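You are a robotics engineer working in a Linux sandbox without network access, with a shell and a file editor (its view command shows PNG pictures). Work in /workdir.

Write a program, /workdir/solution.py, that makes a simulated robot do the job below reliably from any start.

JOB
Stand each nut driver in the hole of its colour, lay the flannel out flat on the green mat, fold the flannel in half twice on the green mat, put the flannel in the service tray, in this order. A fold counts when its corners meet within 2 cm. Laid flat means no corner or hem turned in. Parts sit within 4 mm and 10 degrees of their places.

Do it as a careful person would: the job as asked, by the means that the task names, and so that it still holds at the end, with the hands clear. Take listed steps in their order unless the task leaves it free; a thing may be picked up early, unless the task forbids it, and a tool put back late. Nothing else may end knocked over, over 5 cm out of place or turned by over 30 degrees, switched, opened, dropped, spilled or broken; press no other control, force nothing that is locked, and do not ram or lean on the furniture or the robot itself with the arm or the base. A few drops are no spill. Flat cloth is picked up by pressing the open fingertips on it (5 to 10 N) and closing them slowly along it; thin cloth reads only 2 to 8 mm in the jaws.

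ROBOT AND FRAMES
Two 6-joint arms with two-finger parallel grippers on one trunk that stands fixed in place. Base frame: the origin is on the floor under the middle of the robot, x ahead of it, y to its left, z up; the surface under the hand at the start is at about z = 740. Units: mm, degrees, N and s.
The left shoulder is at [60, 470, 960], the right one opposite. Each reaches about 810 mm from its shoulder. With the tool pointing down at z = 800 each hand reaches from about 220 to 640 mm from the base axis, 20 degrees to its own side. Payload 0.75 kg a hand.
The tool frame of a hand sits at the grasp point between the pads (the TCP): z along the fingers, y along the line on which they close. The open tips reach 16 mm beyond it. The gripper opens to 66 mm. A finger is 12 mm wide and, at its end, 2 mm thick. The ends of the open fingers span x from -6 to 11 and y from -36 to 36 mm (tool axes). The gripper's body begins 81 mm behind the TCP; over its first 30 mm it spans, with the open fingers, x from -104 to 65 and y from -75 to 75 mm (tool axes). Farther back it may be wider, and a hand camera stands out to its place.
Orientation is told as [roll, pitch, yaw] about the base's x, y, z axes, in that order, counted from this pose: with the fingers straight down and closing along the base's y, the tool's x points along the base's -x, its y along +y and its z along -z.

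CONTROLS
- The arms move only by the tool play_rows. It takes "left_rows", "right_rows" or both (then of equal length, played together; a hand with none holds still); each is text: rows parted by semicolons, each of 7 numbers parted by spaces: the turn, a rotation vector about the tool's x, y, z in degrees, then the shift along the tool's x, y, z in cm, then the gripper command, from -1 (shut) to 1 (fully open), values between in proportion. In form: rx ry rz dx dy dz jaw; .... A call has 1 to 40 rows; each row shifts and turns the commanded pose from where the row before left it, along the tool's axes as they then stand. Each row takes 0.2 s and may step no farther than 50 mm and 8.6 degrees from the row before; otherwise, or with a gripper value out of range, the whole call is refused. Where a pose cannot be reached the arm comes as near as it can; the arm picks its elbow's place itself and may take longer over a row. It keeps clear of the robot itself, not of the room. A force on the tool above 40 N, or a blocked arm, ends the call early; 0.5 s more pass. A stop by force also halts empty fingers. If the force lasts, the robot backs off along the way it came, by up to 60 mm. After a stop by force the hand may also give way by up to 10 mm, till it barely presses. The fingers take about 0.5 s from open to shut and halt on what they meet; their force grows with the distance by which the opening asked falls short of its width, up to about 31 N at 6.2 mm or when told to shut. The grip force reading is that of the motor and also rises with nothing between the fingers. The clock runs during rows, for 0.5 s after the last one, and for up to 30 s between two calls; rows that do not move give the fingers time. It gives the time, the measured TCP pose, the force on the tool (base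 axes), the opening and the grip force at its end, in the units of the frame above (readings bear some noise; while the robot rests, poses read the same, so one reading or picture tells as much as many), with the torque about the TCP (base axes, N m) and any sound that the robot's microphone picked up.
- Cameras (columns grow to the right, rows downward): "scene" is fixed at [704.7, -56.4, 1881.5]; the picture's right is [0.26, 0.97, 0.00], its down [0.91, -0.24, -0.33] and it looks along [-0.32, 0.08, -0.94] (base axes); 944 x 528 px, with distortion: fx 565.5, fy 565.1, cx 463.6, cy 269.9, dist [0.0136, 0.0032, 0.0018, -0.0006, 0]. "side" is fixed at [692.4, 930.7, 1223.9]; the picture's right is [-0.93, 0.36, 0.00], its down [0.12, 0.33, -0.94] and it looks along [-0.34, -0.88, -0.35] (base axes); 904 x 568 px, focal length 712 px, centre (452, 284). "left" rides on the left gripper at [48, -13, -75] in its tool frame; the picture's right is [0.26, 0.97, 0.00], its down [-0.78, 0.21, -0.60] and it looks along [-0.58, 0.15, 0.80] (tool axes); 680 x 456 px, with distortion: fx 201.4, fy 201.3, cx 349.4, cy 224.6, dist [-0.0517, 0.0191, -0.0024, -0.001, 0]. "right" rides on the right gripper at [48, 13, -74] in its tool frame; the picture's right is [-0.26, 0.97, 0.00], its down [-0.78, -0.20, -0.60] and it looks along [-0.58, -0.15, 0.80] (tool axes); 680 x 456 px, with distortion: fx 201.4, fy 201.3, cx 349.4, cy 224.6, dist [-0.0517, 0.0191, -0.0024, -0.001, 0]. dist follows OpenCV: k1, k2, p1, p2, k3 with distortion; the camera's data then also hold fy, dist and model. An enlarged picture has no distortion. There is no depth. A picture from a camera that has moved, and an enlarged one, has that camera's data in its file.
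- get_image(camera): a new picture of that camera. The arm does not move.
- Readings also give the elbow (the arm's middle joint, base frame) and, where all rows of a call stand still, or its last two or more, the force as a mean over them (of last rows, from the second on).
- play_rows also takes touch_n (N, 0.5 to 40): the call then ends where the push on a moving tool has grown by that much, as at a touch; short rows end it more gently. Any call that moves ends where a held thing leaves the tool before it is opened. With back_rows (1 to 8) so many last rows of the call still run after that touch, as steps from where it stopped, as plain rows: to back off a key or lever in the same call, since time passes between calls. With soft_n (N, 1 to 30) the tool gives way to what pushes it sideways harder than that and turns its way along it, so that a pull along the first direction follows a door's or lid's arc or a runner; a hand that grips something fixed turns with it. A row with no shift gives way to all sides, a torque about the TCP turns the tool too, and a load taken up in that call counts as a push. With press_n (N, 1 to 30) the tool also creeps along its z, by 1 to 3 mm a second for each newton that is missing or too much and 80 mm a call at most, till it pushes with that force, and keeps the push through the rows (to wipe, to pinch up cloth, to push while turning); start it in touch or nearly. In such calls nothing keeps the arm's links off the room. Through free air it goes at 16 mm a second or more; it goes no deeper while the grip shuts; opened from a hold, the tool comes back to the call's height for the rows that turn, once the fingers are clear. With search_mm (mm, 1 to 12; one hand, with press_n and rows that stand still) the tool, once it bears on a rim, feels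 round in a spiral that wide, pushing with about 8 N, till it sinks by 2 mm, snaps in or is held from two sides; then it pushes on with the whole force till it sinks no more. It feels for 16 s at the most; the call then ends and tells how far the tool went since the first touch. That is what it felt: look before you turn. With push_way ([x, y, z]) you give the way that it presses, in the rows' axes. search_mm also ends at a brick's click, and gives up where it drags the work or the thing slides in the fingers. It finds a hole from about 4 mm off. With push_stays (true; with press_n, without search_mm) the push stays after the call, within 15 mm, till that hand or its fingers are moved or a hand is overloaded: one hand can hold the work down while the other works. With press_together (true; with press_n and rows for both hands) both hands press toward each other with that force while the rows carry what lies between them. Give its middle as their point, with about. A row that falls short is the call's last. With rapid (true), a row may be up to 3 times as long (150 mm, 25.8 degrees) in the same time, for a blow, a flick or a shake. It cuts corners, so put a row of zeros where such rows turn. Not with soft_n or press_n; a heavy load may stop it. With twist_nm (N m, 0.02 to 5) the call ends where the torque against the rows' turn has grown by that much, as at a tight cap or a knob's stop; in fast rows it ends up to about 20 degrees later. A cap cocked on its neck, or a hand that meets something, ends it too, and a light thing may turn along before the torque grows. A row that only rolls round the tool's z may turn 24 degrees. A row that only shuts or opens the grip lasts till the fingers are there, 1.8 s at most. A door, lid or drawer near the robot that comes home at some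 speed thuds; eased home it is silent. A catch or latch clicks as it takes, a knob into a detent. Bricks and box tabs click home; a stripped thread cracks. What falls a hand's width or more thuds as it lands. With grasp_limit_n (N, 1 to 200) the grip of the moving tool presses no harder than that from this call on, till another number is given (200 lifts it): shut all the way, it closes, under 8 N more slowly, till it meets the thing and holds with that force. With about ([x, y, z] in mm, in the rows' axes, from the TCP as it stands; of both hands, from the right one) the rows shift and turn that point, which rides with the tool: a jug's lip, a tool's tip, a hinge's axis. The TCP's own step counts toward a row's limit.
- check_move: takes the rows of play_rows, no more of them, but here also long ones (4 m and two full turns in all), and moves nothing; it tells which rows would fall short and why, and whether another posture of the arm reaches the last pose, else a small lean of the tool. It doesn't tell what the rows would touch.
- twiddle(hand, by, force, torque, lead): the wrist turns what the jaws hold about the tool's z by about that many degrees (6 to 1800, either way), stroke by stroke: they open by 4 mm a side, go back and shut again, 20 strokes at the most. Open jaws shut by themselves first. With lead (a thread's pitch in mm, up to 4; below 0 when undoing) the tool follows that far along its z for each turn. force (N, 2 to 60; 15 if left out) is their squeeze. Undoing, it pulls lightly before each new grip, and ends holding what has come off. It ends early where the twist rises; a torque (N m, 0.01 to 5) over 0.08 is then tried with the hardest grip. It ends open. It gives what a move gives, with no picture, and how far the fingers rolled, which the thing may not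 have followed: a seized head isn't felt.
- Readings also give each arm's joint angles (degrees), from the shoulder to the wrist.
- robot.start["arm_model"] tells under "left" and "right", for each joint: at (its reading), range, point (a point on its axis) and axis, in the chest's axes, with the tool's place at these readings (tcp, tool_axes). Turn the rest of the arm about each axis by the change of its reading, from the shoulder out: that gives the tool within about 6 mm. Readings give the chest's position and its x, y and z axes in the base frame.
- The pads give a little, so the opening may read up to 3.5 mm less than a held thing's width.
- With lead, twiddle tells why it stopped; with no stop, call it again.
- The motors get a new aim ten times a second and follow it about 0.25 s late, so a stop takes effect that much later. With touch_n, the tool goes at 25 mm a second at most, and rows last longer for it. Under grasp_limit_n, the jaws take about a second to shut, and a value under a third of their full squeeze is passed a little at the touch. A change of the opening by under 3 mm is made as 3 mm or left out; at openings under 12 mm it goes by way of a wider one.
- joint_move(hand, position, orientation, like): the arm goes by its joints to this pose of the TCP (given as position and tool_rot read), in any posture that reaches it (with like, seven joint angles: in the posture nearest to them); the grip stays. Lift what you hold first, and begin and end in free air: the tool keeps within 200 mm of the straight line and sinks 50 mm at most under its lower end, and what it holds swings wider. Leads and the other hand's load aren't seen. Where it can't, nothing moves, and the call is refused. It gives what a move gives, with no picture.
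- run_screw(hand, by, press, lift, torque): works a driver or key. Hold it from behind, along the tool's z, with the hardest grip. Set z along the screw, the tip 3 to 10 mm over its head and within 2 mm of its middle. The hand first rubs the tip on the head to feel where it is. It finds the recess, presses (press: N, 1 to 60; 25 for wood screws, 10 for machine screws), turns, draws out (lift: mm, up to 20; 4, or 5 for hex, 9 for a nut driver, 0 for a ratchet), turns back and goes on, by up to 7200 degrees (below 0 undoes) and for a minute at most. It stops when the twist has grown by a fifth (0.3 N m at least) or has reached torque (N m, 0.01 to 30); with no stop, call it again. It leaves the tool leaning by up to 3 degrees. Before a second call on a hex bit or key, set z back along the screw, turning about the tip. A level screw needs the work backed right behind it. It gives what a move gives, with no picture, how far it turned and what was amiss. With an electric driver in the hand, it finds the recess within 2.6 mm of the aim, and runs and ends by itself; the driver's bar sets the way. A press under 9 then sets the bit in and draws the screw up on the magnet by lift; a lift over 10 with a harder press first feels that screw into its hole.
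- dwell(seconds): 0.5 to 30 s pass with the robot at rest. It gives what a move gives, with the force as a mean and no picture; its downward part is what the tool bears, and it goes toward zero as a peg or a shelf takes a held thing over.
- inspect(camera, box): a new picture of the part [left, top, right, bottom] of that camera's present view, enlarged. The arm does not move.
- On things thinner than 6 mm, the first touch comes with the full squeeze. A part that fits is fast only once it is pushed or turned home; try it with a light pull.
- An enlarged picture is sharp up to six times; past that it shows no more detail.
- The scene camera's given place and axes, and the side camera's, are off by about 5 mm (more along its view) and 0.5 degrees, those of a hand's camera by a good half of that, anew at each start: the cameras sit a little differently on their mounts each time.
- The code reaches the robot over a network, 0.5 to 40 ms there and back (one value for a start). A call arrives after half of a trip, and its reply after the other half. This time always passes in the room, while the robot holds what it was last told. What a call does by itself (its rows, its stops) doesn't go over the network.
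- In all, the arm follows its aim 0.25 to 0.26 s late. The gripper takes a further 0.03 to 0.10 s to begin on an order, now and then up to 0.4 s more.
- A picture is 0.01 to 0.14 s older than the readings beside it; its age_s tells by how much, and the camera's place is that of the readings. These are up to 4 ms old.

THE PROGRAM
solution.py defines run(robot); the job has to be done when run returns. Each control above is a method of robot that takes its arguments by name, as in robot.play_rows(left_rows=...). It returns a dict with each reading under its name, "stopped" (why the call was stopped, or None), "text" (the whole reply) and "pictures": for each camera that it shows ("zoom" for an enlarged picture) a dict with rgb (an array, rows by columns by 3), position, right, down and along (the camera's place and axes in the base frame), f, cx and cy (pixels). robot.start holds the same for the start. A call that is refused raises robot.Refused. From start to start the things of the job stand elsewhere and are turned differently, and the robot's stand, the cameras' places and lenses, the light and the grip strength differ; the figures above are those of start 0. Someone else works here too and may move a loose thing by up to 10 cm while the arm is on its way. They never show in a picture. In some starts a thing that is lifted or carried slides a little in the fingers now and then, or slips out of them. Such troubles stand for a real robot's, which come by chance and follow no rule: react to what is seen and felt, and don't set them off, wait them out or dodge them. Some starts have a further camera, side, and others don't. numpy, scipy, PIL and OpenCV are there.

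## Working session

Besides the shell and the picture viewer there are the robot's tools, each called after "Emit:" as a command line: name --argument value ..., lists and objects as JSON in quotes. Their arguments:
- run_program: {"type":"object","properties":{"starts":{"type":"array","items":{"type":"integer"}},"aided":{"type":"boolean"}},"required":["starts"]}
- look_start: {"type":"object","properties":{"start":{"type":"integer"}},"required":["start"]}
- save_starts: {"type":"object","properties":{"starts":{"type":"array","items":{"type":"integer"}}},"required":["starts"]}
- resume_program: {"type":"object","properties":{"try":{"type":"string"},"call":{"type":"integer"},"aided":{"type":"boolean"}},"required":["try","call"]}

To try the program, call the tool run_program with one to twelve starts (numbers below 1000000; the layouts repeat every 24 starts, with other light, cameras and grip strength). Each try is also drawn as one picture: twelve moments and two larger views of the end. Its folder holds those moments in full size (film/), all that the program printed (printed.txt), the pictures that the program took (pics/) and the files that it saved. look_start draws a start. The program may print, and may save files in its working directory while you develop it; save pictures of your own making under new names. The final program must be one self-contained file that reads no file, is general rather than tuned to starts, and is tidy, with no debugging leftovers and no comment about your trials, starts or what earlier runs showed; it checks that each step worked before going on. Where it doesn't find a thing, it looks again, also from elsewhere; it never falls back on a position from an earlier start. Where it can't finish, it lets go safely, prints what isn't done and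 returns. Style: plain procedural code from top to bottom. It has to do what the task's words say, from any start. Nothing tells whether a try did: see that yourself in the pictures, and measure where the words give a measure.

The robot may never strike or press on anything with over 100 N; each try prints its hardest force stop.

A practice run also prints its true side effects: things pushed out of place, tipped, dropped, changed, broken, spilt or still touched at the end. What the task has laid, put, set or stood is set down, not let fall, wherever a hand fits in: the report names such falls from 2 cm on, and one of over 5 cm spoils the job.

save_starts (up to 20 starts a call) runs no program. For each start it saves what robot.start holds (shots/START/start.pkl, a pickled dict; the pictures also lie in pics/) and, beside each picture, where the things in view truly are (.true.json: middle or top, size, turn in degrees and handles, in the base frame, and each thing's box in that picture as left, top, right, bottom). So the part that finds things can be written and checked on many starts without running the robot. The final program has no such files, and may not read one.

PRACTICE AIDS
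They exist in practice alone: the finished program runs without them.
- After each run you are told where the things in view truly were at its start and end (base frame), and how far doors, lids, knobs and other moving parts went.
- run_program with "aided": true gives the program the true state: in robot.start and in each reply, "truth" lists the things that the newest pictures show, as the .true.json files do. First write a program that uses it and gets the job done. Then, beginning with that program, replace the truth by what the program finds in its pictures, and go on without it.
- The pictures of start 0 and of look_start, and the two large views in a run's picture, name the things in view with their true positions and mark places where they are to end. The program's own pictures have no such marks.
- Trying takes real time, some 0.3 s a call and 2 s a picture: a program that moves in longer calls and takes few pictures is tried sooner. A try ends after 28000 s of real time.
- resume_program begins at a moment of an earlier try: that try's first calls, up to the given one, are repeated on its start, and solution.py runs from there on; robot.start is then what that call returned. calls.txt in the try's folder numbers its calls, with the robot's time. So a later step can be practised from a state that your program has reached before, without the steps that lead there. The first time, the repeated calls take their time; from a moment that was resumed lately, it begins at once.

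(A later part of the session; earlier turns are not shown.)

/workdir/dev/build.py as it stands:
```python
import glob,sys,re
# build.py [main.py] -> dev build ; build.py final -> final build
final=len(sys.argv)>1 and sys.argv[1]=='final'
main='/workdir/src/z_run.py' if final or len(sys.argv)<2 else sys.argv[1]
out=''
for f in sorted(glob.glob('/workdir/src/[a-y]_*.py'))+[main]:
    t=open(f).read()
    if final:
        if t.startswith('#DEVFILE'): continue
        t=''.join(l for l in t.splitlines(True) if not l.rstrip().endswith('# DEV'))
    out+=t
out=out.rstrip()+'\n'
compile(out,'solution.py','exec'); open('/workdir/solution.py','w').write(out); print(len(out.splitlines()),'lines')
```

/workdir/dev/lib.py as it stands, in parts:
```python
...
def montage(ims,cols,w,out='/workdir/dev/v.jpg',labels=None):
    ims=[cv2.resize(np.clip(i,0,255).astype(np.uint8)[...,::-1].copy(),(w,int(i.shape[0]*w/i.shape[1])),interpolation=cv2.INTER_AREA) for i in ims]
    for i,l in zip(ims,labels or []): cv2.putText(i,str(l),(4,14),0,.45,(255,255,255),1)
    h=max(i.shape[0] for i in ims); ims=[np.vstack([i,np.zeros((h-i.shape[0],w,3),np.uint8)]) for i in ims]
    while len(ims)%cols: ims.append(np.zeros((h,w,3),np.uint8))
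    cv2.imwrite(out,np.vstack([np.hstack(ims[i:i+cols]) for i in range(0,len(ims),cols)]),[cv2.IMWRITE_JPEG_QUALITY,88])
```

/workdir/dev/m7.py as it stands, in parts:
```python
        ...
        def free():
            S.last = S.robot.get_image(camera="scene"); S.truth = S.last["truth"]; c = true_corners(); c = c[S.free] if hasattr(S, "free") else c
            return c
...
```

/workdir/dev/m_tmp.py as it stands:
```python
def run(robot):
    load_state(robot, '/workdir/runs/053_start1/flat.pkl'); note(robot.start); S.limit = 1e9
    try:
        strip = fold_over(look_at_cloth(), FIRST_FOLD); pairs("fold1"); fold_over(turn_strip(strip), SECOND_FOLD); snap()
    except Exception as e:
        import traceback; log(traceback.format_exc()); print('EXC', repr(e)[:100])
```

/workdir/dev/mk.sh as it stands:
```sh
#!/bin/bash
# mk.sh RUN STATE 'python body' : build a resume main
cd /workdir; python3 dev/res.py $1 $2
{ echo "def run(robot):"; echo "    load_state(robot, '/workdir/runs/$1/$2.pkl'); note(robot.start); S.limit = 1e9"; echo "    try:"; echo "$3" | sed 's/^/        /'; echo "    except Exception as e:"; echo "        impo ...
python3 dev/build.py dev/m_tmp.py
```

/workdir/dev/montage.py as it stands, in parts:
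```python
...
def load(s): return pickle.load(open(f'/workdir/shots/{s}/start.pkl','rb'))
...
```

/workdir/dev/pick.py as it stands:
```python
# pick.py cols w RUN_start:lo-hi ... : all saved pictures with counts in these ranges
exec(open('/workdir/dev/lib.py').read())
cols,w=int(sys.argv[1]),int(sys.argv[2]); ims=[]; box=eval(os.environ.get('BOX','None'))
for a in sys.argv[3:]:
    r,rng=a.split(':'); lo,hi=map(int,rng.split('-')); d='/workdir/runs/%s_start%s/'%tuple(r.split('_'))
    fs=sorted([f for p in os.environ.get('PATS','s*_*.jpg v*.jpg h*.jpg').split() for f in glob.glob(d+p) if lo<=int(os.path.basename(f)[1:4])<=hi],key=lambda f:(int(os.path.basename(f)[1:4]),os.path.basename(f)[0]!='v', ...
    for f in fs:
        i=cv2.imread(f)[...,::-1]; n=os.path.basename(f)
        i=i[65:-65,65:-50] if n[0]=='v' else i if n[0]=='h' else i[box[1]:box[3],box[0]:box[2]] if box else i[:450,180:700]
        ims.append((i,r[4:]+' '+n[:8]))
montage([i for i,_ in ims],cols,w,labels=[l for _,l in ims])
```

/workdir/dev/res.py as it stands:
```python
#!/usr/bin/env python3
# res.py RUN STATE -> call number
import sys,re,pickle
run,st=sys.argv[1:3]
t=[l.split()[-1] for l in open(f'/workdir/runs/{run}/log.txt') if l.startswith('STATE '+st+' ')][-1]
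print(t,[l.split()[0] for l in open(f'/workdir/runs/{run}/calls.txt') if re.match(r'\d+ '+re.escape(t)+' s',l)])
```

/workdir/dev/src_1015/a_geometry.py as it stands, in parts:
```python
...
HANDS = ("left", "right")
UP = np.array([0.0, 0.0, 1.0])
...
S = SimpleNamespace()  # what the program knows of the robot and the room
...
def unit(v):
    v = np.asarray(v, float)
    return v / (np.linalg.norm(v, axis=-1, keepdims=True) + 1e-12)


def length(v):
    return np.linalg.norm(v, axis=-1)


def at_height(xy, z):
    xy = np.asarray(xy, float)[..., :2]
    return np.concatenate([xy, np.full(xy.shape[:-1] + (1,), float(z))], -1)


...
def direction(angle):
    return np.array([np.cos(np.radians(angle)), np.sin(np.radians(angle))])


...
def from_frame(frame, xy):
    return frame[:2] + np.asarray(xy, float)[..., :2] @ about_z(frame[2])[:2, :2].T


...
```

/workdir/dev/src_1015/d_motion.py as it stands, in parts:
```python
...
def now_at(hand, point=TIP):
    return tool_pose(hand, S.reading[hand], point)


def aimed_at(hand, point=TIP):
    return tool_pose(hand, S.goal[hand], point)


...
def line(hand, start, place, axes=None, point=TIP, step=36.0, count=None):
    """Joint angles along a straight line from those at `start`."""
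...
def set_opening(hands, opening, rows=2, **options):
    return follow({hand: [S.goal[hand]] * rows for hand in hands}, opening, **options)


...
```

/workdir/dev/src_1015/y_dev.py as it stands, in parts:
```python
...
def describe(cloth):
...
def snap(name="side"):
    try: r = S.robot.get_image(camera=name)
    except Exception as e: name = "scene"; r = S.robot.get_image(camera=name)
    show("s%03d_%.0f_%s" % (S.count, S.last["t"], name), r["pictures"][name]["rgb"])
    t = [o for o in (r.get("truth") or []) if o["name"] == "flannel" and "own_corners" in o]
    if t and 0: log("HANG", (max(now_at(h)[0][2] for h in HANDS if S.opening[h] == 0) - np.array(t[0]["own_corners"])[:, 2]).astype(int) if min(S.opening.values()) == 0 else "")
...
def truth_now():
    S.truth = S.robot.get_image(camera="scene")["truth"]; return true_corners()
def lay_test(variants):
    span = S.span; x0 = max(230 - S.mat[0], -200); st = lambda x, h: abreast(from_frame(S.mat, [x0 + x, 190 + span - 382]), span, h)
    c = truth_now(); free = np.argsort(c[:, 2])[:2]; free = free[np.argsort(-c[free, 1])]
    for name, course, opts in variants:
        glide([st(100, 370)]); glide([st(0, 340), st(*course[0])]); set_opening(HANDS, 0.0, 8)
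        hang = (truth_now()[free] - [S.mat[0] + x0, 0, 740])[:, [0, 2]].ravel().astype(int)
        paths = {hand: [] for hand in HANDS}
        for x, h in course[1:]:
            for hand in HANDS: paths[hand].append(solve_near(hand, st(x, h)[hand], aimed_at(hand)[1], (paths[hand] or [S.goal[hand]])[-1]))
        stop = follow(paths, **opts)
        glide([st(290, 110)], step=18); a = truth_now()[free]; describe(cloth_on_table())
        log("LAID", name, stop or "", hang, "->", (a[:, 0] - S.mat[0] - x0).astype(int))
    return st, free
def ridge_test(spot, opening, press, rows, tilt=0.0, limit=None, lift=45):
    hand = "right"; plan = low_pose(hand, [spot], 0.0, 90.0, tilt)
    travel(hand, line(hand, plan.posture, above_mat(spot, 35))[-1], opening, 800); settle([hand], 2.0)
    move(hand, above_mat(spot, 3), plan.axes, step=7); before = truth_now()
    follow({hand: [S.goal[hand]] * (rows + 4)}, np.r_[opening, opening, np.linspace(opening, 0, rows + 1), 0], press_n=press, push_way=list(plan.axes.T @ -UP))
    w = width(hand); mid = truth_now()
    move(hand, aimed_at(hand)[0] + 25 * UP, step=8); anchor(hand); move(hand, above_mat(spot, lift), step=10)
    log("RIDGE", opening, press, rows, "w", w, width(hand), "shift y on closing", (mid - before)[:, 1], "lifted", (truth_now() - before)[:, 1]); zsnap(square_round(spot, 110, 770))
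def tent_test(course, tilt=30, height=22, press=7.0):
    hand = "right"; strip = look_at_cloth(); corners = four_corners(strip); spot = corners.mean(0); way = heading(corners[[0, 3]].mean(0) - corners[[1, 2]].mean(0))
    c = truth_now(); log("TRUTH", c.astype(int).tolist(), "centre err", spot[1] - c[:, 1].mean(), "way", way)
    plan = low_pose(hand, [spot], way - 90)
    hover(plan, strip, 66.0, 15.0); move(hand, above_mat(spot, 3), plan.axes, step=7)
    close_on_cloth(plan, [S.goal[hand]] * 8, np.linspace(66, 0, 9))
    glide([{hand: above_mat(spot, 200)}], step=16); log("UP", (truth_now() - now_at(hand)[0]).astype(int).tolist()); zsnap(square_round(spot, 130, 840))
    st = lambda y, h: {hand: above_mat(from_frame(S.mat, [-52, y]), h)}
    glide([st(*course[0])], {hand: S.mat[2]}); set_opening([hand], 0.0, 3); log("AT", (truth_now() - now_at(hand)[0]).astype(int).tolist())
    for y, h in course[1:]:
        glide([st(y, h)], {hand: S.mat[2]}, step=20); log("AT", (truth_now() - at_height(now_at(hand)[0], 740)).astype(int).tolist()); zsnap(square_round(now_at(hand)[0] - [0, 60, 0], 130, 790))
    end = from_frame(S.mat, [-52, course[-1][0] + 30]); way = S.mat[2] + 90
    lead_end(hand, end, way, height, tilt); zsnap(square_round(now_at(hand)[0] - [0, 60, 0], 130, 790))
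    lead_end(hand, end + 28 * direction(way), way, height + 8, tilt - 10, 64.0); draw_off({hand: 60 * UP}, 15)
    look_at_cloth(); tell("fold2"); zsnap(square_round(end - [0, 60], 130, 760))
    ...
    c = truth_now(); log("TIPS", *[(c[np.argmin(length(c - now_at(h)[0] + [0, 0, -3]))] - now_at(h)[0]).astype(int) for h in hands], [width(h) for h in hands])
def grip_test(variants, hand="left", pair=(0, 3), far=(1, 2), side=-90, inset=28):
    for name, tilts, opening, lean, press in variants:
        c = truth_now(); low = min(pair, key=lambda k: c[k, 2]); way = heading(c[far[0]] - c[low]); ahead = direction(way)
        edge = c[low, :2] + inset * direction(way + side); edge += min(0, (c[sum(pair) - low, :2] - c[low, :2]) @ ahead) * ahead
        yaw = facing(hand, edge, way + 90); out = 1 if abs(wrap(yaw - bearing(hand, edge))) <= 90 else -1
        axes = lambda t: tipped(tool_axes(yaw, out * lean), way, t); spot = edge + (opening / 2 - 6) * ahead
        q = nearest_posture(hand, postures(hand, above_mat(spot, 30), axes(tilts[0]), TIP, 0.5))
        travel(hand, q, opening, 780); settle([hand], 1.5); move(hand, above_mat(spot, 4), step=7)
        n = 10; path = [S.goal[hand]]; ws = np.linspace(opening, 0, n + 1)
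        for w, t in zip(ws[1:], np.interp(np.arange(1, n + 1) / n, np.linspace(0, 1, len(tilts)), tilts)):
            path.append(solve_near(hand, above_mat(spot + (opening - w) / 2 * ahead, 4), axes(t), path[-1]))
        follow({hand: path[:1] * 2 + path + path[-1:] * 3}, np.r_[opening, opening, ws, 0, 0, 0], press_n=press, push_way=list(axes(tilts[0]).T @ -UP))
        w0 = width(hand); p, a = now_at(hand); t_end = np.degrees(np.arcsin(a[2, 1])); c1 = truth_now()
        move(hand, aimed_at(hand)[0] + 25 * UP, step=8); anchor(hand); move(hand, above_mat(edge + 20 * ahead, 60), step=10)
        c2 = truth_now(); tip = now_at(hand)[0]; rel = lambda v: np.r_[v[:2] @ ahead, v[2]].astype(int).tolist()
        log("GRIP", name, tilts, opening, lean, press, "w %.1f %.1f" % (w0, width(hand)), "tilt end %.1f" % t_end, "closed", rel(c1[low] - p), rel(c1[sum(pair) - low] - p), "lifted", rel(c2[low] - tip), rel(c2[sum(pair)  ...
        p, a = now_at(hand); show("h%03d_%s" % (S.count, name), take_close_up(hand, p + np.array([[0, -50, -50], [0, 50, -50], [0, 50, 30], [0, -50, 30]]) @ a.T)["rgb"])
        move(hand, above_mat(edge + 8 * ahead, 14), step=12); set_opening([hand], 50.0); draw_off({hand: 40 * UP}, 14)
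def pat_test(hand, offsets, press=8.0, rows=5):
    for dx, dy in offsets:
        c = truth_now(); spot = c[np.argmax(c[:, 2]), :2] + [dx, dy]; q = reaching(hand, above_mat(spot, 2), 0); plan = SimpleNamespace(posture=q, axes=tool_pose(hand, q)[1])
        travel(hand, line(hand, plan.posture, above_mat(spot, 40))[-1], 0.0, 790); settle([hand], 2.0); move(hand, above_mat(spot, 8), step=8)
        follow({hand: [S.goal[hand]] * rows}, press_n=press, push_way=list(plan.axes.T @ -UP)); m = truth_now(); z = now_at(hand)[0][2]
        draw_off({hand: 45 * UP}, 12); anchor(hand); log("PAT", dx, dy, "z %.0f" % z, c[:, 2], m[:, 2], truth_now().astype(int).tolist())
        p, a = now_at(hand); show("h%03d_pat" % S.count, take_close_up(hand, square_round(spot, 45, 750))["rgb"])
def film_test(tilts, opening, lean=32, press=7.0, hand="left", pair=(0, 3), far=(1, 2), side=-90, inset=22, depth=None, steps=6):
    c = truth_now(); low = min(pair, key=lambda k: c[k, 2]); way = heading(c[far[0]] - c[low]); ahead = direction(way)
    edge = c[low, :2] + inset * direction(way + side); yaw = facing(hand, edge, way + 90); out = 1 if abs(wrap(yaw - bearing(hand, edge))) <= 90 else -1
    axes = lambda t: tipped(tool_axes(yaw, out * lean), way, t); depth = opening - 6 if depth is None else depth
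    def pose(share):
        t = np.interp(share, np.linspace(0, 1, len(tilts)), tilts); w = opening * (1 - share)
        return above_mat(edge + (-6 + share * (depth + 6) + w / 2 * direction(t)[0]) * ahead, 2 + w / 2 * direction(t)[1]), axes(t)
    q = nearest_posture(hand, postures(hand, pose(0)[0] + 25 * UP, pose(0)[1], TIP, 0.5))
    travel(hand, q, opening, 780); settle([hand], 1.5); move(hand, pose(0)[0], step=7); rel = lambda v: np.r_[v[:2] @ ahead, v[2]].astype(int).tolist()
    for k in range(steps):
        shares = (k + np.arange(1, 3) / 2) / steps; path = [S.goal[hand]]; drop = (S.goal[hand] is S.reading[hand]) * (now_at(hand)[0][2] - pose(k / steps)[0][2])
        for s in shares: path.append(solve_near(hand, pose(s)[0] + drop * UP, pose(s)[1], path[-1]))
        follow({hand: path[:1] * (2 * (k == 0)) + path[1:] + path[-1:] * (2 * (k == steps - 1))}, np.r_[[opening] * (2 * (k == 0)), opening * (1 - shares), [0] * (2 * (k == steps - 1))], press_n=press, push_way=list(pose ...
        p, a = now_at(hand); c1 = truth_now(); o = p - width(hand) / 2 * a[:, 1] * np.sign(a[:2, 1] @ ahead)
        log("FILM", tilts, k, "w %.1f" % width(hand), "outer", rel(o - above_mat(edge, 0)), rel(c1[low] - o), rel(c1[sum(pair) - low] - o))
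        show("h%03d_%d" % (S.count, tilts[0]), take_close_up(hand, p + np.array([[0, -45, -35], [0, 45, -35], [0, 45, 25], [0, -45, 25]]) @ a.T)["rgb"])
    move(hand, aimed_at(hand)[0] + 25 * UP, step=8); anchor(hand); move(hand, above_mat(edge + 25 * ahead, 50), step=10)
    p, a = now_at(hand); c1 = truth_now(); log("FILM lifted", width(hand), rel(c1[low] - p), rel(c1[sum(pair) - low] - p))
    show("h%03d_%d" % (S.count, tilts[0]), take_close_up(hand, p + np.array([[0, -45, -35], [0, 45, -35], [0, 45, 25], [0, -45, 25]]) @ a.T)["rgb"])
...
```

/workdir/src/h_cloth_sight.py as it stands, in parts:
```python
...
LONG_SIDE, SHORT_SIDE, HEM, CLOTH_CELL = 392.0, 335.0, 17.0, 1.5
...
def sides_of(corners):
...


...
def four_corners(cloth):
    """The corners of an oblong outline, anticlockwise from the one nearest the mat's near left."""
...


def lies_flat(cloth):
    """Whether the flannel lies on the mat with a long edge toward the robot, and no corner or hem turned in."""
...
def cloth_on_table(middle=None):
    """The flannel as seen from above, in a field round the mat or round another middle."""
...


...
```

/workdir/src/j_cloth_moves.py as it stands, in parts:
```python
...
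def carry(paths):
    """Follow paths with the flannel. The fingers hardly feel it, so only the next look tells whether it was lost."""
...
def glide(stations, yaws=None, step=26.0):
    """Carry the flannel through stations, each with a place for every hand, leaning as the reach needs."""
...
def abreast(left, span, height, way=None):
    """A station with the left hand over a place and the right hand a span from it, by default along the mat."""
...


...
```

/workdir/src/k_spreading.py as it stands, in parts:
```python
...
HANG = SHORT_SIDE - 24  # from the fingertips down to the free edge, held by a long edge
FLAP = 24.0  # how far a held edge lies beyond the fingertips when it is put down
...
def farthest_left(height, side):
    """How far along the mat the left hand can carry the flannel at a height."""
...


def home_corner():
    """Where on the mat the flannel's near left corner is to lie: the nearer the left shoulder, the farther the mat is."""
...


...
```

```bash
cd /workdir; cat > dev/t46.py <<'E'
exec(open('/workdir/dev/lib.py').read())
def log(*a): pass
out=pickle.load(open('/workdir/dev/flats.pkl','rb')); seen=[]; ims=[]; labs=[]
for name,c,t,S.mat,S.tray in out:
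    tc=np.array(t['own_corners'],float)
    if any(np.abs(tc-s).max()<3 for s in seen): continue
    seen.append(tc)
    corners=four_corners(c); lack=np.tile([LONG_SIDE, SHORT_SIDE], 2) - sides_of(corners)
    dent = max(cv2.pointPolygonTest(corners.astype(np.float32), tuple(point), True) for point in c.outline)
    bulge_ = -min(cv2.pointPolygonTest(corners.astype(np.float32), tuple(point), True) for point in c.outline)
    like=[max((e.likeness for e in c.corners if length(e.place - k) < 6), default=0) for k in corners]
    near=[np.argmin(length(tc[:,:2]-k)) for k in corners]
    off=[length(tc[j,:2]-k) for j,k in zip(near,corners)]
    # fill of a 30 mm quarter disc, by the local sides
    fill=[]
    for i,k in enumerate(corners):
        a,b=unit(corners[i-1]-k),unit(corners[(i+1)%4]-k)
        j=np.argmin(length(c.outline-k)); n=len(c.outline)
        e=[c.outline[(j+s*np.arange(20,45))%n] for s in (-1,1)]
        ls=[(x.mean(0),unit(x[-5:].mean(0)-x[:5].mean(0))) for x in e]
        s=np.linalg.solve(np.c_[ls[0][1],-ls[1][1]],ls[1][0]-ls[0][0]); X=ls[0][0]+s[0]*ls[0][1]
        fill.append(-cv2.pointPolygonTest(c.outline.astype(np.float32),tuple(X),True))
    print(len(ims),name,'open',t.get('lies_open'),'top',t['top_z'],'sh %.3f'%c.share,'lack',lack.astype(int),'dent %d/%d'%(dent,bulge_),'like',(np.array(like)*10).round().astype(int),'miss',np.array(fill).round().astype(int),'| true off',np.array(off).round().astype(int),'z',(tc[near,2]-740).astype(int),'OK' if lies_flat(c) else '')
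    ims.append(c.view[70:-70,70:-70]); labs.append(len(labs))
montage(ims,8,240,labels=labs)
E
python3 dev/t46.py
```

```text
0 031_start3 025 open 0.99 top 754.0 sh 1.009 lack [ 9  9 -3 -2] dent 5/27 like [ 9 10 10 10] miss [1 4 0 0] | true off [4 5 5 7] z [2 1 1 1] OK
1 033_start3 028 open 0.97 top 777.0 sh 0.995 lack [18  3 -1 36] dent 3/30 like [ 0 10 10 10] miss [20  4 -1  0] | true off [6 4 5 6] z [37  1  1  1] 
2 033_start3 030 open 0.99 top 755.0 sh 1.004 lack [ 9  5 -3 -1] dent 11/5 like [ 8  7 10  9] miss [ 5 -2 -1  1] | true off [4 5 5 5] z [ 3 10  1  1] OK
3 033_start3 032 open 0.96 top 778.0 sh 0.981 lack [23  0 -2 33] dent 3/19 like [ 0 10 10  7] miss [15  3  0  2] | true off [9 4 6 8] z [38  1  1  1] 
4 033_start3 034 open 0.99 top 754.0 sh 1.008 lack [ 8  5 -3 -3] dent 9/5 like [ 8  7 10  7] miss [ 6 -4 -1  4] | true off [3 5 5 4] z [1 6 1 1] OK
5 033_start3 036 open 0.96 top 776.0 sh 0.985 lack [24 -1 -1 31] dent 3/21 like [ 0 10 10  8] miss [17  3  1  3] | true off [6 3 6 9] z [36  1  1  1] 
6 033_start3 038 open 0.98 top 754.0 sh 1.008 lack [ 5  3 -2 -5] dent 5/5 like [ 8  7 10  7] miss [ 6 -4  0  3] | true off [2 2 6 8] z [ 3 10  1  1] OK
7 033_start3 040 open 0.98 top 779.0 sh 0.984 lack [11  2 -3 39] dent 4/18 like [ 3 10 10  8] miss [21  0 -1  3] | true off [12  3  5  6] z [39  8  1  1] 
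8 034_start3 041 open 0.98 top 779.0 sh 0.987 lack [13 -1 -1 35] dent 2/18 like [ 0 10 10  8] miss [14 -1 -1  3] | true off [6 3 5 7] z [39  8  1  1] 
9 035_start3 041 open 0.98 top 784.0 sh 0.987 lack [11  2 -4 40] dent 4/18 like [ 0 10 10  8] miss [19  0 -1  2] | true off [7 1 6 5] z [44  9  1  1] 
10 048_start0 043 open 0.99 top 754.0 sh 1.003 lack [ 5 11 -3  2] dent 3/10 like [ 0  9 10  9] miss [13  5  3  3] | true off [6 7 4 3] z [1 1 3 1] 
11 048_start14 063 open 0.97 top 749.0 sh 0.993 lack [ 8 -2  5  3] dent 5/4 like [ 9 10 10  9] miss [6 1 4 3] | true off [8 7 4 4] z [1 5 3 1] OK
12 048_start14 065 open 0.98 top 746.0 sh 1.002 lack [ 1 -2  5  0] dent 7/6 like [ 8 10 10  9] miss [4 2 3 2] | true off [10  9  7  3] z [1 5 3 1] OK
13 048_start14 067 open 0.98 top 746.0 sh 1.001 lack [ 4 -3  5  1] dent 6/5 like [ 9 10 10 10] miss [4 1 5 1] | true off [9 7 6 3] z [1 5 3 1] OK
14 048_start14 069 open 0.96 top 776.0 sh 0.971 lack [50  0  2 20] dent 2/36 like [ 0 10 10 10] miss [0 0 3 2] | true off [40  8  8  4] z [36  5  3  1] 
15 048_start14 071 open 1.0 top 747.0 sh 1.004 lack [ 7 -2  0 -1] dent 6/5 like [ 9 10 10 10] miss [3 2 2 4] | true off [ 9 11  8  5] z [3 7 3 1] OK
16 048_start14 073 open 1.0 top 746.0 sh 1.009 lack [ 1  2  2 -3] dent 7/10 like [ 9 10 10  9] miss [4 2 3 3] | true off [ 8 10  8  4] z [4 6 3 1] OK
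17 048_start14 075 open 0.98 top 746.0 sh 1.007 lack [ 1  0  1 -2] dent 6/8 like [ 9 10 10 10] miss [5 2 4 2] | true off [ 9 10  7  4] z [3 6 3 1] OK
18 048_start14 077 open 0.96 top 779.0 sh 0.986 lack [-5 -1  0 64] dent 3/51 like [ 4 10 10  9] miss [3 1 4 2] | true off [22  8  7  4] z [39  6  3  1] 
19 048_start14 079 open 1.0 top 745.0 sh 1.009 lack [ 3  0  0 -2] dent 5/6 like [ 9 10 10 10] miss [5 6 4 2] | true off [ 8 10  8  4] z [1 5 3 1] OK
20 048_start3 052 open 0.97 top 752.0 sh 0.998 lack [ 8  3  1 -3] dent 7/5 like [ 9  8 10 10] miss [6 6 1 3] | true off [3 8 4 7] z [ 1 12  1  1] OK
21 048_start3 054 open 0.99 top 752.0 sh 0.998 lack [ 4  5  0 -1] dent 5/5 like [ 9  8 10 10] miss [5 6 1 2] | true off [3 9 6 8] z [ 1 12  1  1] OK
22 048_start3 056 open 0.94 top 769.0 sh 0.955 lack [45 -2 -1 35] dent 5/23 like [ 0  8 10 10] miss [12  7  2  3] | true off [18  6  3  8] z [29 11  1  1] 
23 049_start5 025 open 0.97 top 759.0 sh 0.987 lack [10 29 -6  3] dent 11/10 like [ 8  0 10  0] miss [1 0 4 3] | true off [5 9 8 5] z [ 4 19  1  1] 
24 049_start5 027 open 0.96 top 766.0 sh 0.970 lack [10 23 -4 45] dent 10/30 like [ 6  0 10  8] miss [4 1 4 4] | true off [26  9  9  8] z [26 19  1  1] 
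25 049_start5 029 open 0.98 top 756.0 sh 0.984 lack [10 20 -4  7] dent 3/6 like [ 9  6 10  8] miss [4 7 3 4] | true off [4 6 8 5] z [16 13  1  1] 
26 053_start0 024 open 0.99 top 757.0 sh 1.006 lack [ 1 13  1  5] dent 2/9 like [ 0 10 10  9] miss [8 9 4 2] | true off [2 7 1 1] z [8 3 1 1] 
27 053_start0 026 open 0.97 top 773.0 sh 0.981 lack [42 11 -3 12] dent 3/35 like [ 0  9 10  9] miss [1 8 3 2] | true off [51  9  3  2] z [27  3  1  1] 
28 053_start0 032 open 0.98 top 759.0 sh 0.994 lack [12 13  1  4] dent 4/7 like [0 8 6 9] miss [ 8 -1  8  3] | true off [3 5 6 2] z [ 3 19 17  1] 
29 053_start0 034 open 0.96 top 772.0 sh 0.982 lack [ 0  7 -2 55] dent 4/34 like [ 9 10  7  9] miss [0 1 8 2] | true off [34  3  6  1] z [32 13 17  1] 
30 053_start0 040 open 0.99 top 752.0 sh 1.001 lack [ 0 14 -3 11] dent 3/10 like [ 6 10 10  7] miss [2 5 1 6] | true off [5 5 3 7] z [6 1 1 1] OK
31 053_start0 042 open 0.98 top 770.0 sh 0.984 lack [-1  8 -3 58] dent 3/40 like [ 5  9 10  7] miss [0 8 1 6] | true off [23  3  3  4] z [16  1  1  1] 
32 053_start1 043 open 1.0 top 752.0 sh 0.999 lack [ 4  8 -1  1] dent 3/4 like [10  7  7 10] miss [3 5 4 5] | true off [1 3 2 2] z [1 1 7 1] OK
33 053_start1 045 open 0.98 top 757.0 sh 0.986 lack [35  5 -2 20] dent 2/27 like [ 0  6  8 10] miss [11  4  4  5] | true off [27  5  1  2] z [15  1  8  1] 
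34 053_start14 009 open 0.94 top 768.0 sh 0.955 lack [ 7  1  4 29] dent 7/5 like [ 8 10 10 10] miss [ 3  4  4 -1] | true off [ 9 10  9  5] z [1 1 1 1] 
35 053_start14 011 open 0.93 top 765.0 sh 0.940 lack [33  3  2 45] dent 3/23 like [ 0 10 10 10] miss [20  5  3 -2] | true off [24  9 10  5] z [11  1  1  1] 
36 053_start18 018 open 0.95 top 760.0 sh 0.962 lack [-4 18 -1 10] dent 8/6 like [ 8 10 10  9] miss [1 1 2 3] | true off [ 1  8  7 10] z [1 5 1 1] 
37 053_start18 021 open 0.92 top 757.0 sh 0.940 lack [12 15 -4 19] dent 14/6 like [ 7 10 10  9] miss [10  6  2  0] | true off [ 6 15  7  7] z [1 1 1 1] 
38 053_start18 037 open 0.96 top 757.0 sh 0.981 lack [ 6  0 -3 21] dent 10/6 like [ 8 10 10  6] miss [5 6 2 3] | true off [4 2 7 5] z [ 1  1  4 15] 
39 053_start18 042 open 0.93 top 758.0 sh 0.952 lack [23  8 -2 32] dent 9/14 like [ 0 10 10  5] miss [12  3  2  4] | true off [8 4 7 5] z [18  1  4 14] 
40 053_start2 023 open 0.92 top 766.0 sh 0.940 lack [ 1 16  4 44] dent 9/13 like [ 0 10 10  5] miss [9 3 1 4] | true off [12  2 21 36] z [1 1 1 1] 
41 053_start2 025 open 0.91 top 768.0 sh 0.936 lack [21 16 -2 30] dent 22/20 like [ 0 10 10  8] miss [140   3   4   3] | true off [28  2 15 37] z [7 1 1 1] 
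42 053_start2 031 open 0.98 top 756.0 sh 0.999 lack [  3   3 -12  39] dent 6/21 like [ 4 10 10  0] miss [-2  3  1 16] | true off [10  5  5 24] z [ 5 10  2 12] 
43 053_start2 033 open 0.93 top 768.0 sh 0.955 lack [ 11   2 -16  74] dent 8/24 like [ 5 10 10  0] miss [ 0  1  2 16] | true off [ 9  5  6 26] z [ 1 10  2 12] 
44 053_start20 036 open 0.96 top 758.0 sh 0.983 lack [ 8 23  0 -2] dent 11/9 like [9 9 8 7] miss [6 1 4 3] | true off [5 9 7 6] z [18  8 15  4] 
45 053_start20 038 open 0.95 top 764.0 sh 0.986 lack [ 9 15 -1 -2] dent 22/17 like [0 8 8 8] miss [-1  1  4  1] | true off [37  7  7  6] z [24  8 15  2] 
46 053_start20 044 open 0.97 top 758.0 sh 0.990 lack [ 8 18 -4 11] dent 3/9 like [5 7 9 6] miss [-1  2  2  4] | true off [11  8  5  5] z [ 8  2 12  1] 
47 053_start20 046 open 0.95 top 758.0 sh 0.973 lack [44 16 -4  6] dent 11/30 like [0 7 9 8] miss [8 4 4 5] | true off [40  6  5  5] z [ 2  2 11  1] 
48 053_start3 036 open 0.98 top 758.0 sh 0.994 lack [-1  4  0 19] dent 3/9 like [10  9  0 10] miss [-3 -1  5  0] | true off [6 0 5 4] z [2 9 2 1] 
49 053_start3 038 open 0.96 top 772.0 sh 0.980 lack [19 -1  2 36] dent 2/34 like [ 2  9  9 10] miss [31 -1  3  1] | true off [10  1  5  8] z [18  8  2  1] 
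50 053_start3 052 open 0.94 top 757.0 sh 0.954 lack [-7 15 -2 38] dent 3/10 like [10  7  6 10] miss [-1  0  2  0] | true off [ 6  2 21 18] z [1 8 1 1] 
51 053_start5 014 open 0.96 top 756.0 sh 0.979 lack [ 3  7 -1  9] dent 10/3 like [ 7  9 10  8] miss [ 4 -1  4  5] | true off [12  6  7  8] z [ 1 13  1  1] 
52 053_start5 016 open 0.97 top 769.0 sh 0.979 lack [-9  5 -2 71] dent 2/51 like [ 5 10 10  9] miss [ 0 -1  3  7] | true off [29  6  9  9] z [12 11  1  1] 
53 053_start6 064 open 1.0 top 753.0 sh 1.010 lack [ 3  6 -7 10] dent 4/7 like [ 0 10 10  8] miss [11  4  3  5] | true off [ 4  1 11  3] z [ 1  1 13  5] 
54 053_start6 066 open 0.98 top 763.0 sh 0.976 lack [ 5  5 -7 20] dent 53/10 like [ 3 10 10  7] miss [62  5  0  4] | true off [ 3  1 10  3] z [12  1 13  5] 
55 053_start6 072 open 1.0 top 753.0 sh 1.016 lack [ 5 18  1  3] dent 4/16 like [ 9  0 10  0] miss [ 4 22  2  8] | true off [ 2 12  3  2] z [1 1 5 9] 
56 053_start6 074 open 0.97 top 763.0 sh 0.952 lack [13 21  0 38] dent 44/27 like [ 0  4 10  0] miss [-1 22  3  8] | true off [ 6 15  0  3] z [15  1  2  9] 
57 074_start29 057 open 1.0 top 755.0 sh 1.020 lack [ 0 -4  1 11] dent 4/11 like [ 7 10 10  4] miss [ 2  7 -1 13] | true off [5 7 8 5] z [ 1  2 10 10] 
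58 074_start29 059 open 0.92 top 757.0 sh 0.944 lack [ 2 23 25 16] dent 16/16 like [ 0 10  4  8] miss [13  2 17  5] | true off [ 7  4 18  9] z [ 1  1 10  1] 
59 074_start29 061 open 0.99 top 757.0 sh 1.013 lack [-2 20  1 13] dent 2/12 like [ 0 10  4  6] miss [12  3 10  3] | true off [10  6 14  7] z [ 6  4 11  1] 
60 074_start31 056 open 0.93 top 757.0 sh 0.946 lack [-6 23 39 22] dent 4/28 like [10  8  0  8] miss [ 3  0 21  7] | true off [16  6 36  2] z [1 1 1 1] 
61 074_start31 062 open 0.94 top 757.0 sh 0.971 lack [-1 19  4  8] dent 6/6 like [10  7  6 10] miss [4 7 1 6] | true off [4 2 4 5] z [ 6  6  7 15] 
62 074_start38 085 open 0.97 top 758.0 sh 0.984 lack [-2 13 31 18] dent 2/20 like [ 8  9  0 10] miss [ 4  7 21  0] | true off [ 3 10 17  6] z [ 3 10  1  8] 
63 074_start38 089 open 0.99 top 758.0 sh 0.998 lack [-2  0 -2 23] dent 3/10 like [ 8 10 10  9] miss [1 3 3 2] | true off [11  7  9  6] z [ 1  4  1 11] 
```

View /workdir/dev/v.jpg

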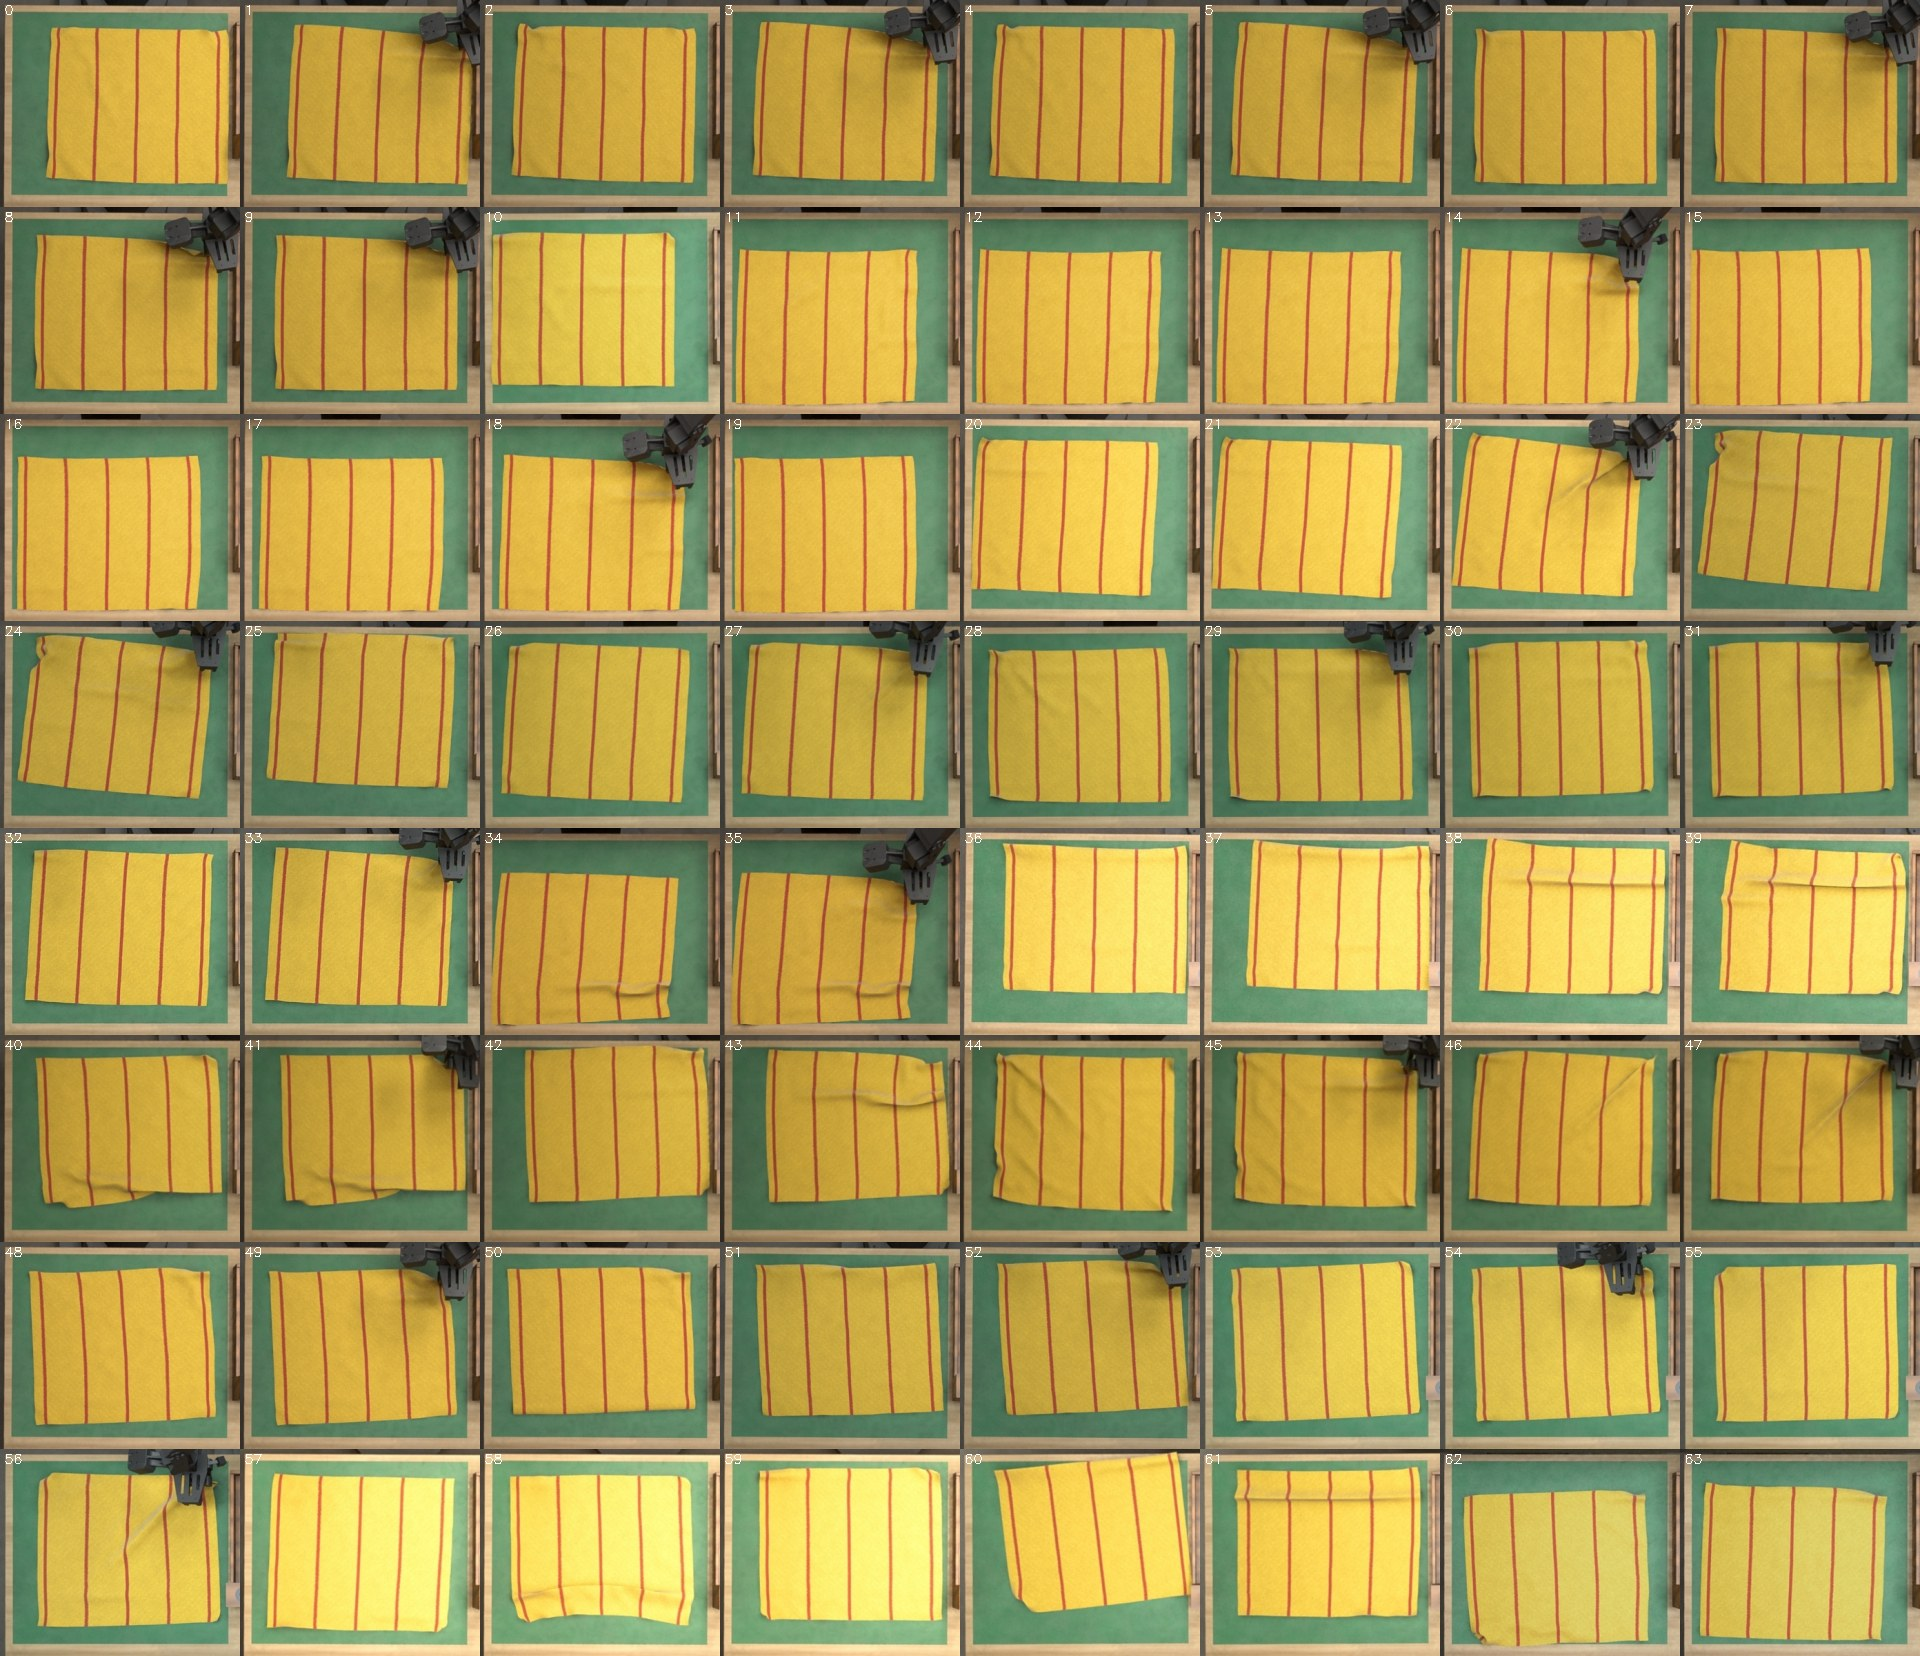

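```bash
cd /workdir; python3 - <<'E'
p='src/y_dev.py'; t=open(p).read()
import re
for name in ('lay_test','ridge_test','tent_test','grip_test','pat_test','film_test'):
    t=re.sub(r'def %s\(.*?\n(?=def |\Z)'%name,'',t,flags=re.S)
t+='''def fling_test(variants, span, side):
    near = home_corner()[0] + FLAP; station = lambda x, height: abreast(from_frame(S.mat, [x, side]), span, height)
    far = farthest_left(HANG + 10, side); c = truth_now(); free = np.argsort(c[:, 2])[:2]; free = free[np.argsort(-c[free, 1])]
    rel = lambda: (truth_now()[free] - [S.mat[0] + far, 0, 740])[:, [0, 2]].ravel().astype(int)
    log("FLING far", far, "near", near, "side", side, "span", span)
    for clear, course in variants:
        glide([station(far - 100, HANG + 50), station(far, HANG + clear)]); set_opening(HANDS, 0.0, 6); hang = rel()
        ahead = at_height(direction(S.mat[2]), 0)
        carry({hand: [line(hand, S.goal[hand], aimed_at(hand)[0] - back * ahead - drop * UP)[-1] for back, drop in course] for hand in HANDS})
        touch = rel(); snap(); glide([station(near + 150, 160)], step=18); describe(cloth_on_table())
        log("FLING", clear, course, "hang", hang, "touch", touch, "laid", rel(), "hand", (now_at("left")[0] - [S.mat[0] + far, 0, 740]).astype(int))
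'''
open(p,'w').write(t)
E
dev/mk.sh 074_start31 round54 'cloth = look_at_cloth(); span, side = lift_edge(cloth); save_state("hung")
R = lambda A, tail: [(0.35*A, 0), (0.9*A, 0), (0.9*A, 0)] + tail
fling_test([(30, R(40, [(14, 0), (0, 10), (0, 45), (25, 75), (50, 100)])), (30, R(40, [(14, 5), (0, 40), (10, 70), (40, 100)])), (30, R(40, [(14, 0), (0, 0), (0, 10), (0, 45), (25, 75), (50, 100)])),
   (30, [(30, 0), (70, 0), (90, 0), (90, 0), (90, 0), (90, 0), (90, 0), (90, 0), (90, 0), (90, 0), (90, 0), (90, 0), (45, 0), (0, 5), (0, 45), (25, 75), (50, 100)])], span, side)'
```

```text
418.6 ['268']
2311 lines
```

Emit:
resume_program --try "runs/074_start31" --call 268 --aided true

```text
start 31: the program ran to its end; ended at 490 s after 58 calls; force stops 0; side effects: flannel is still touched; picture: runs/075_start31/film.png
truly, at the start (base frame, mm): service tray middle [563.0, 232.0, 769.0], turned -90.0 degrees; red nut driver middle [544.0, 163.0, 756.0], turned -90.0 degrees; orange nut driver middle [543.0, 347.0, 756.0], turned -90.0 degrees; yellow nut driver middle [543.0, 117.0, 756.0], turned -90.0 degrees; green nut driver middle [543.0, 255.0, 756.0], turned -90.0 degrees; blue nut driver middle [544.0, 301.0, 756.0], turned -90.0 degrees; black nut driver middle [543.0, 209.0, 756.0], turned -90.0 degrees; flannel middle [482.0, -147.0, 761.0], its own corners [[569.0, -154.0, 754.0], [513.0, -261.0, 742.0], [412.0, -246.0, 741.0], [516.0, -48.0, 741.0]], 21% lying open; green mat top [590.0, -178.0, 740.0], turned -90.0 degrees; service tray top [542.0, 232.0, 746.0], turned -90.0 degrees
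truly, at the end (base frame, mm): service tray middle [563.0, 232.0, 769.0], turned -90.0 degrees; red nut driver middle [683.0, 360.0, 813.0], turned 90.0 degrees; orange nut driver middle [683.0, 309.0, 813.0], turned 103.0 degrees; yellow nut driver middle [683.0, 256.0, 813.0], turned 91.0 degrees; green nut driver middle [682.0, 206.0, 813.0], turned 90.0 degrees; blue nut driver middle [682.0, 154.0, 813.0], turned 89.0 degrees; black nut driver middle [685.0, 102.0, 813.0], turned 81.0 degrees; flannel middle [647.0, -158.0, 791.0], its own corners [[574.0, -355.0, 892.0], [577.0, 41.0, 893.0], [753.0, 37.0, 741.0], [742.0, -353.0, 741.0]], 57% lying open; green mat top [590.0, -178.0, 740.0], turned -90.0 degrees; service tray top [542.0, 232.0, 746.0], turned -90.0 degrees
```

```bash
cd /workdir; grep -a "^FLING\|^HELD\|^SPAN\|^GRIP \|Error\|Mishap\|STATE" runs/075_*/log.txt | cut -c1-330; python3 dev/pick.py 4 460 075_31:0-999
```

```text
GRIP [('left', -84, 20, array([453.1, -30.7]), array([480. , -43.3, 742.2]), 2.7), ('right', 94, 0, array([ 471.5, -380. ]), array([ 501.2, -377.9,  741. ]), 2.3)]
HELD sweep [(2.7, 4), (2.2, 32)]
SPAN 357.4161497662987
STATE hung t 445.2
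FLING far 128.0 near -159.23461558007114 side 198.95440420911203 span 357.4161497662987
FLING 30 [(14.0, 0), (36.0, 0), (36.0, 0), (14, 0), (0, 10), (0, 45), (25, 75), (50, 100)] hang [ 15  43 -12  36] touch [24  1 21  1] laid [24  1 20  1] hand [-140   24  155]
FLING 30 [(14.0, 0), (36.0, 0), (36.0, 0), (14, 5), (0, 40), (10, 70), (40, 100)] hang [ 4 47  0 27] touch [-10  10 -15  10] laid [-12   1 -14   1] hand [-139   23  157]
FLING 30 [(14.0, 0), (36.0, 0), (36.0, 0), (14, 0), (0, 0), (0, 10), (0, 45), (25, 75), (50, 100)] hang [ 0 49  0 31] touch [29  1 47  1] laid [33  1 30  1] hand [-138   25  155]
FLING 30 [(30, 0), (70, 0), (90, 0), (90, 0), (90, 0), (90, 0), (90, 0), (90, 0), (90, 0), (90, 0), (90, 0), (90, 0), (45, 0), (0, 5), (0, 45), (25, 75), (50, 100)] hang [-2 46 -4 32] touch [42  1 37  1] laid [34  1 23  1] hand [-138   24  154]
```

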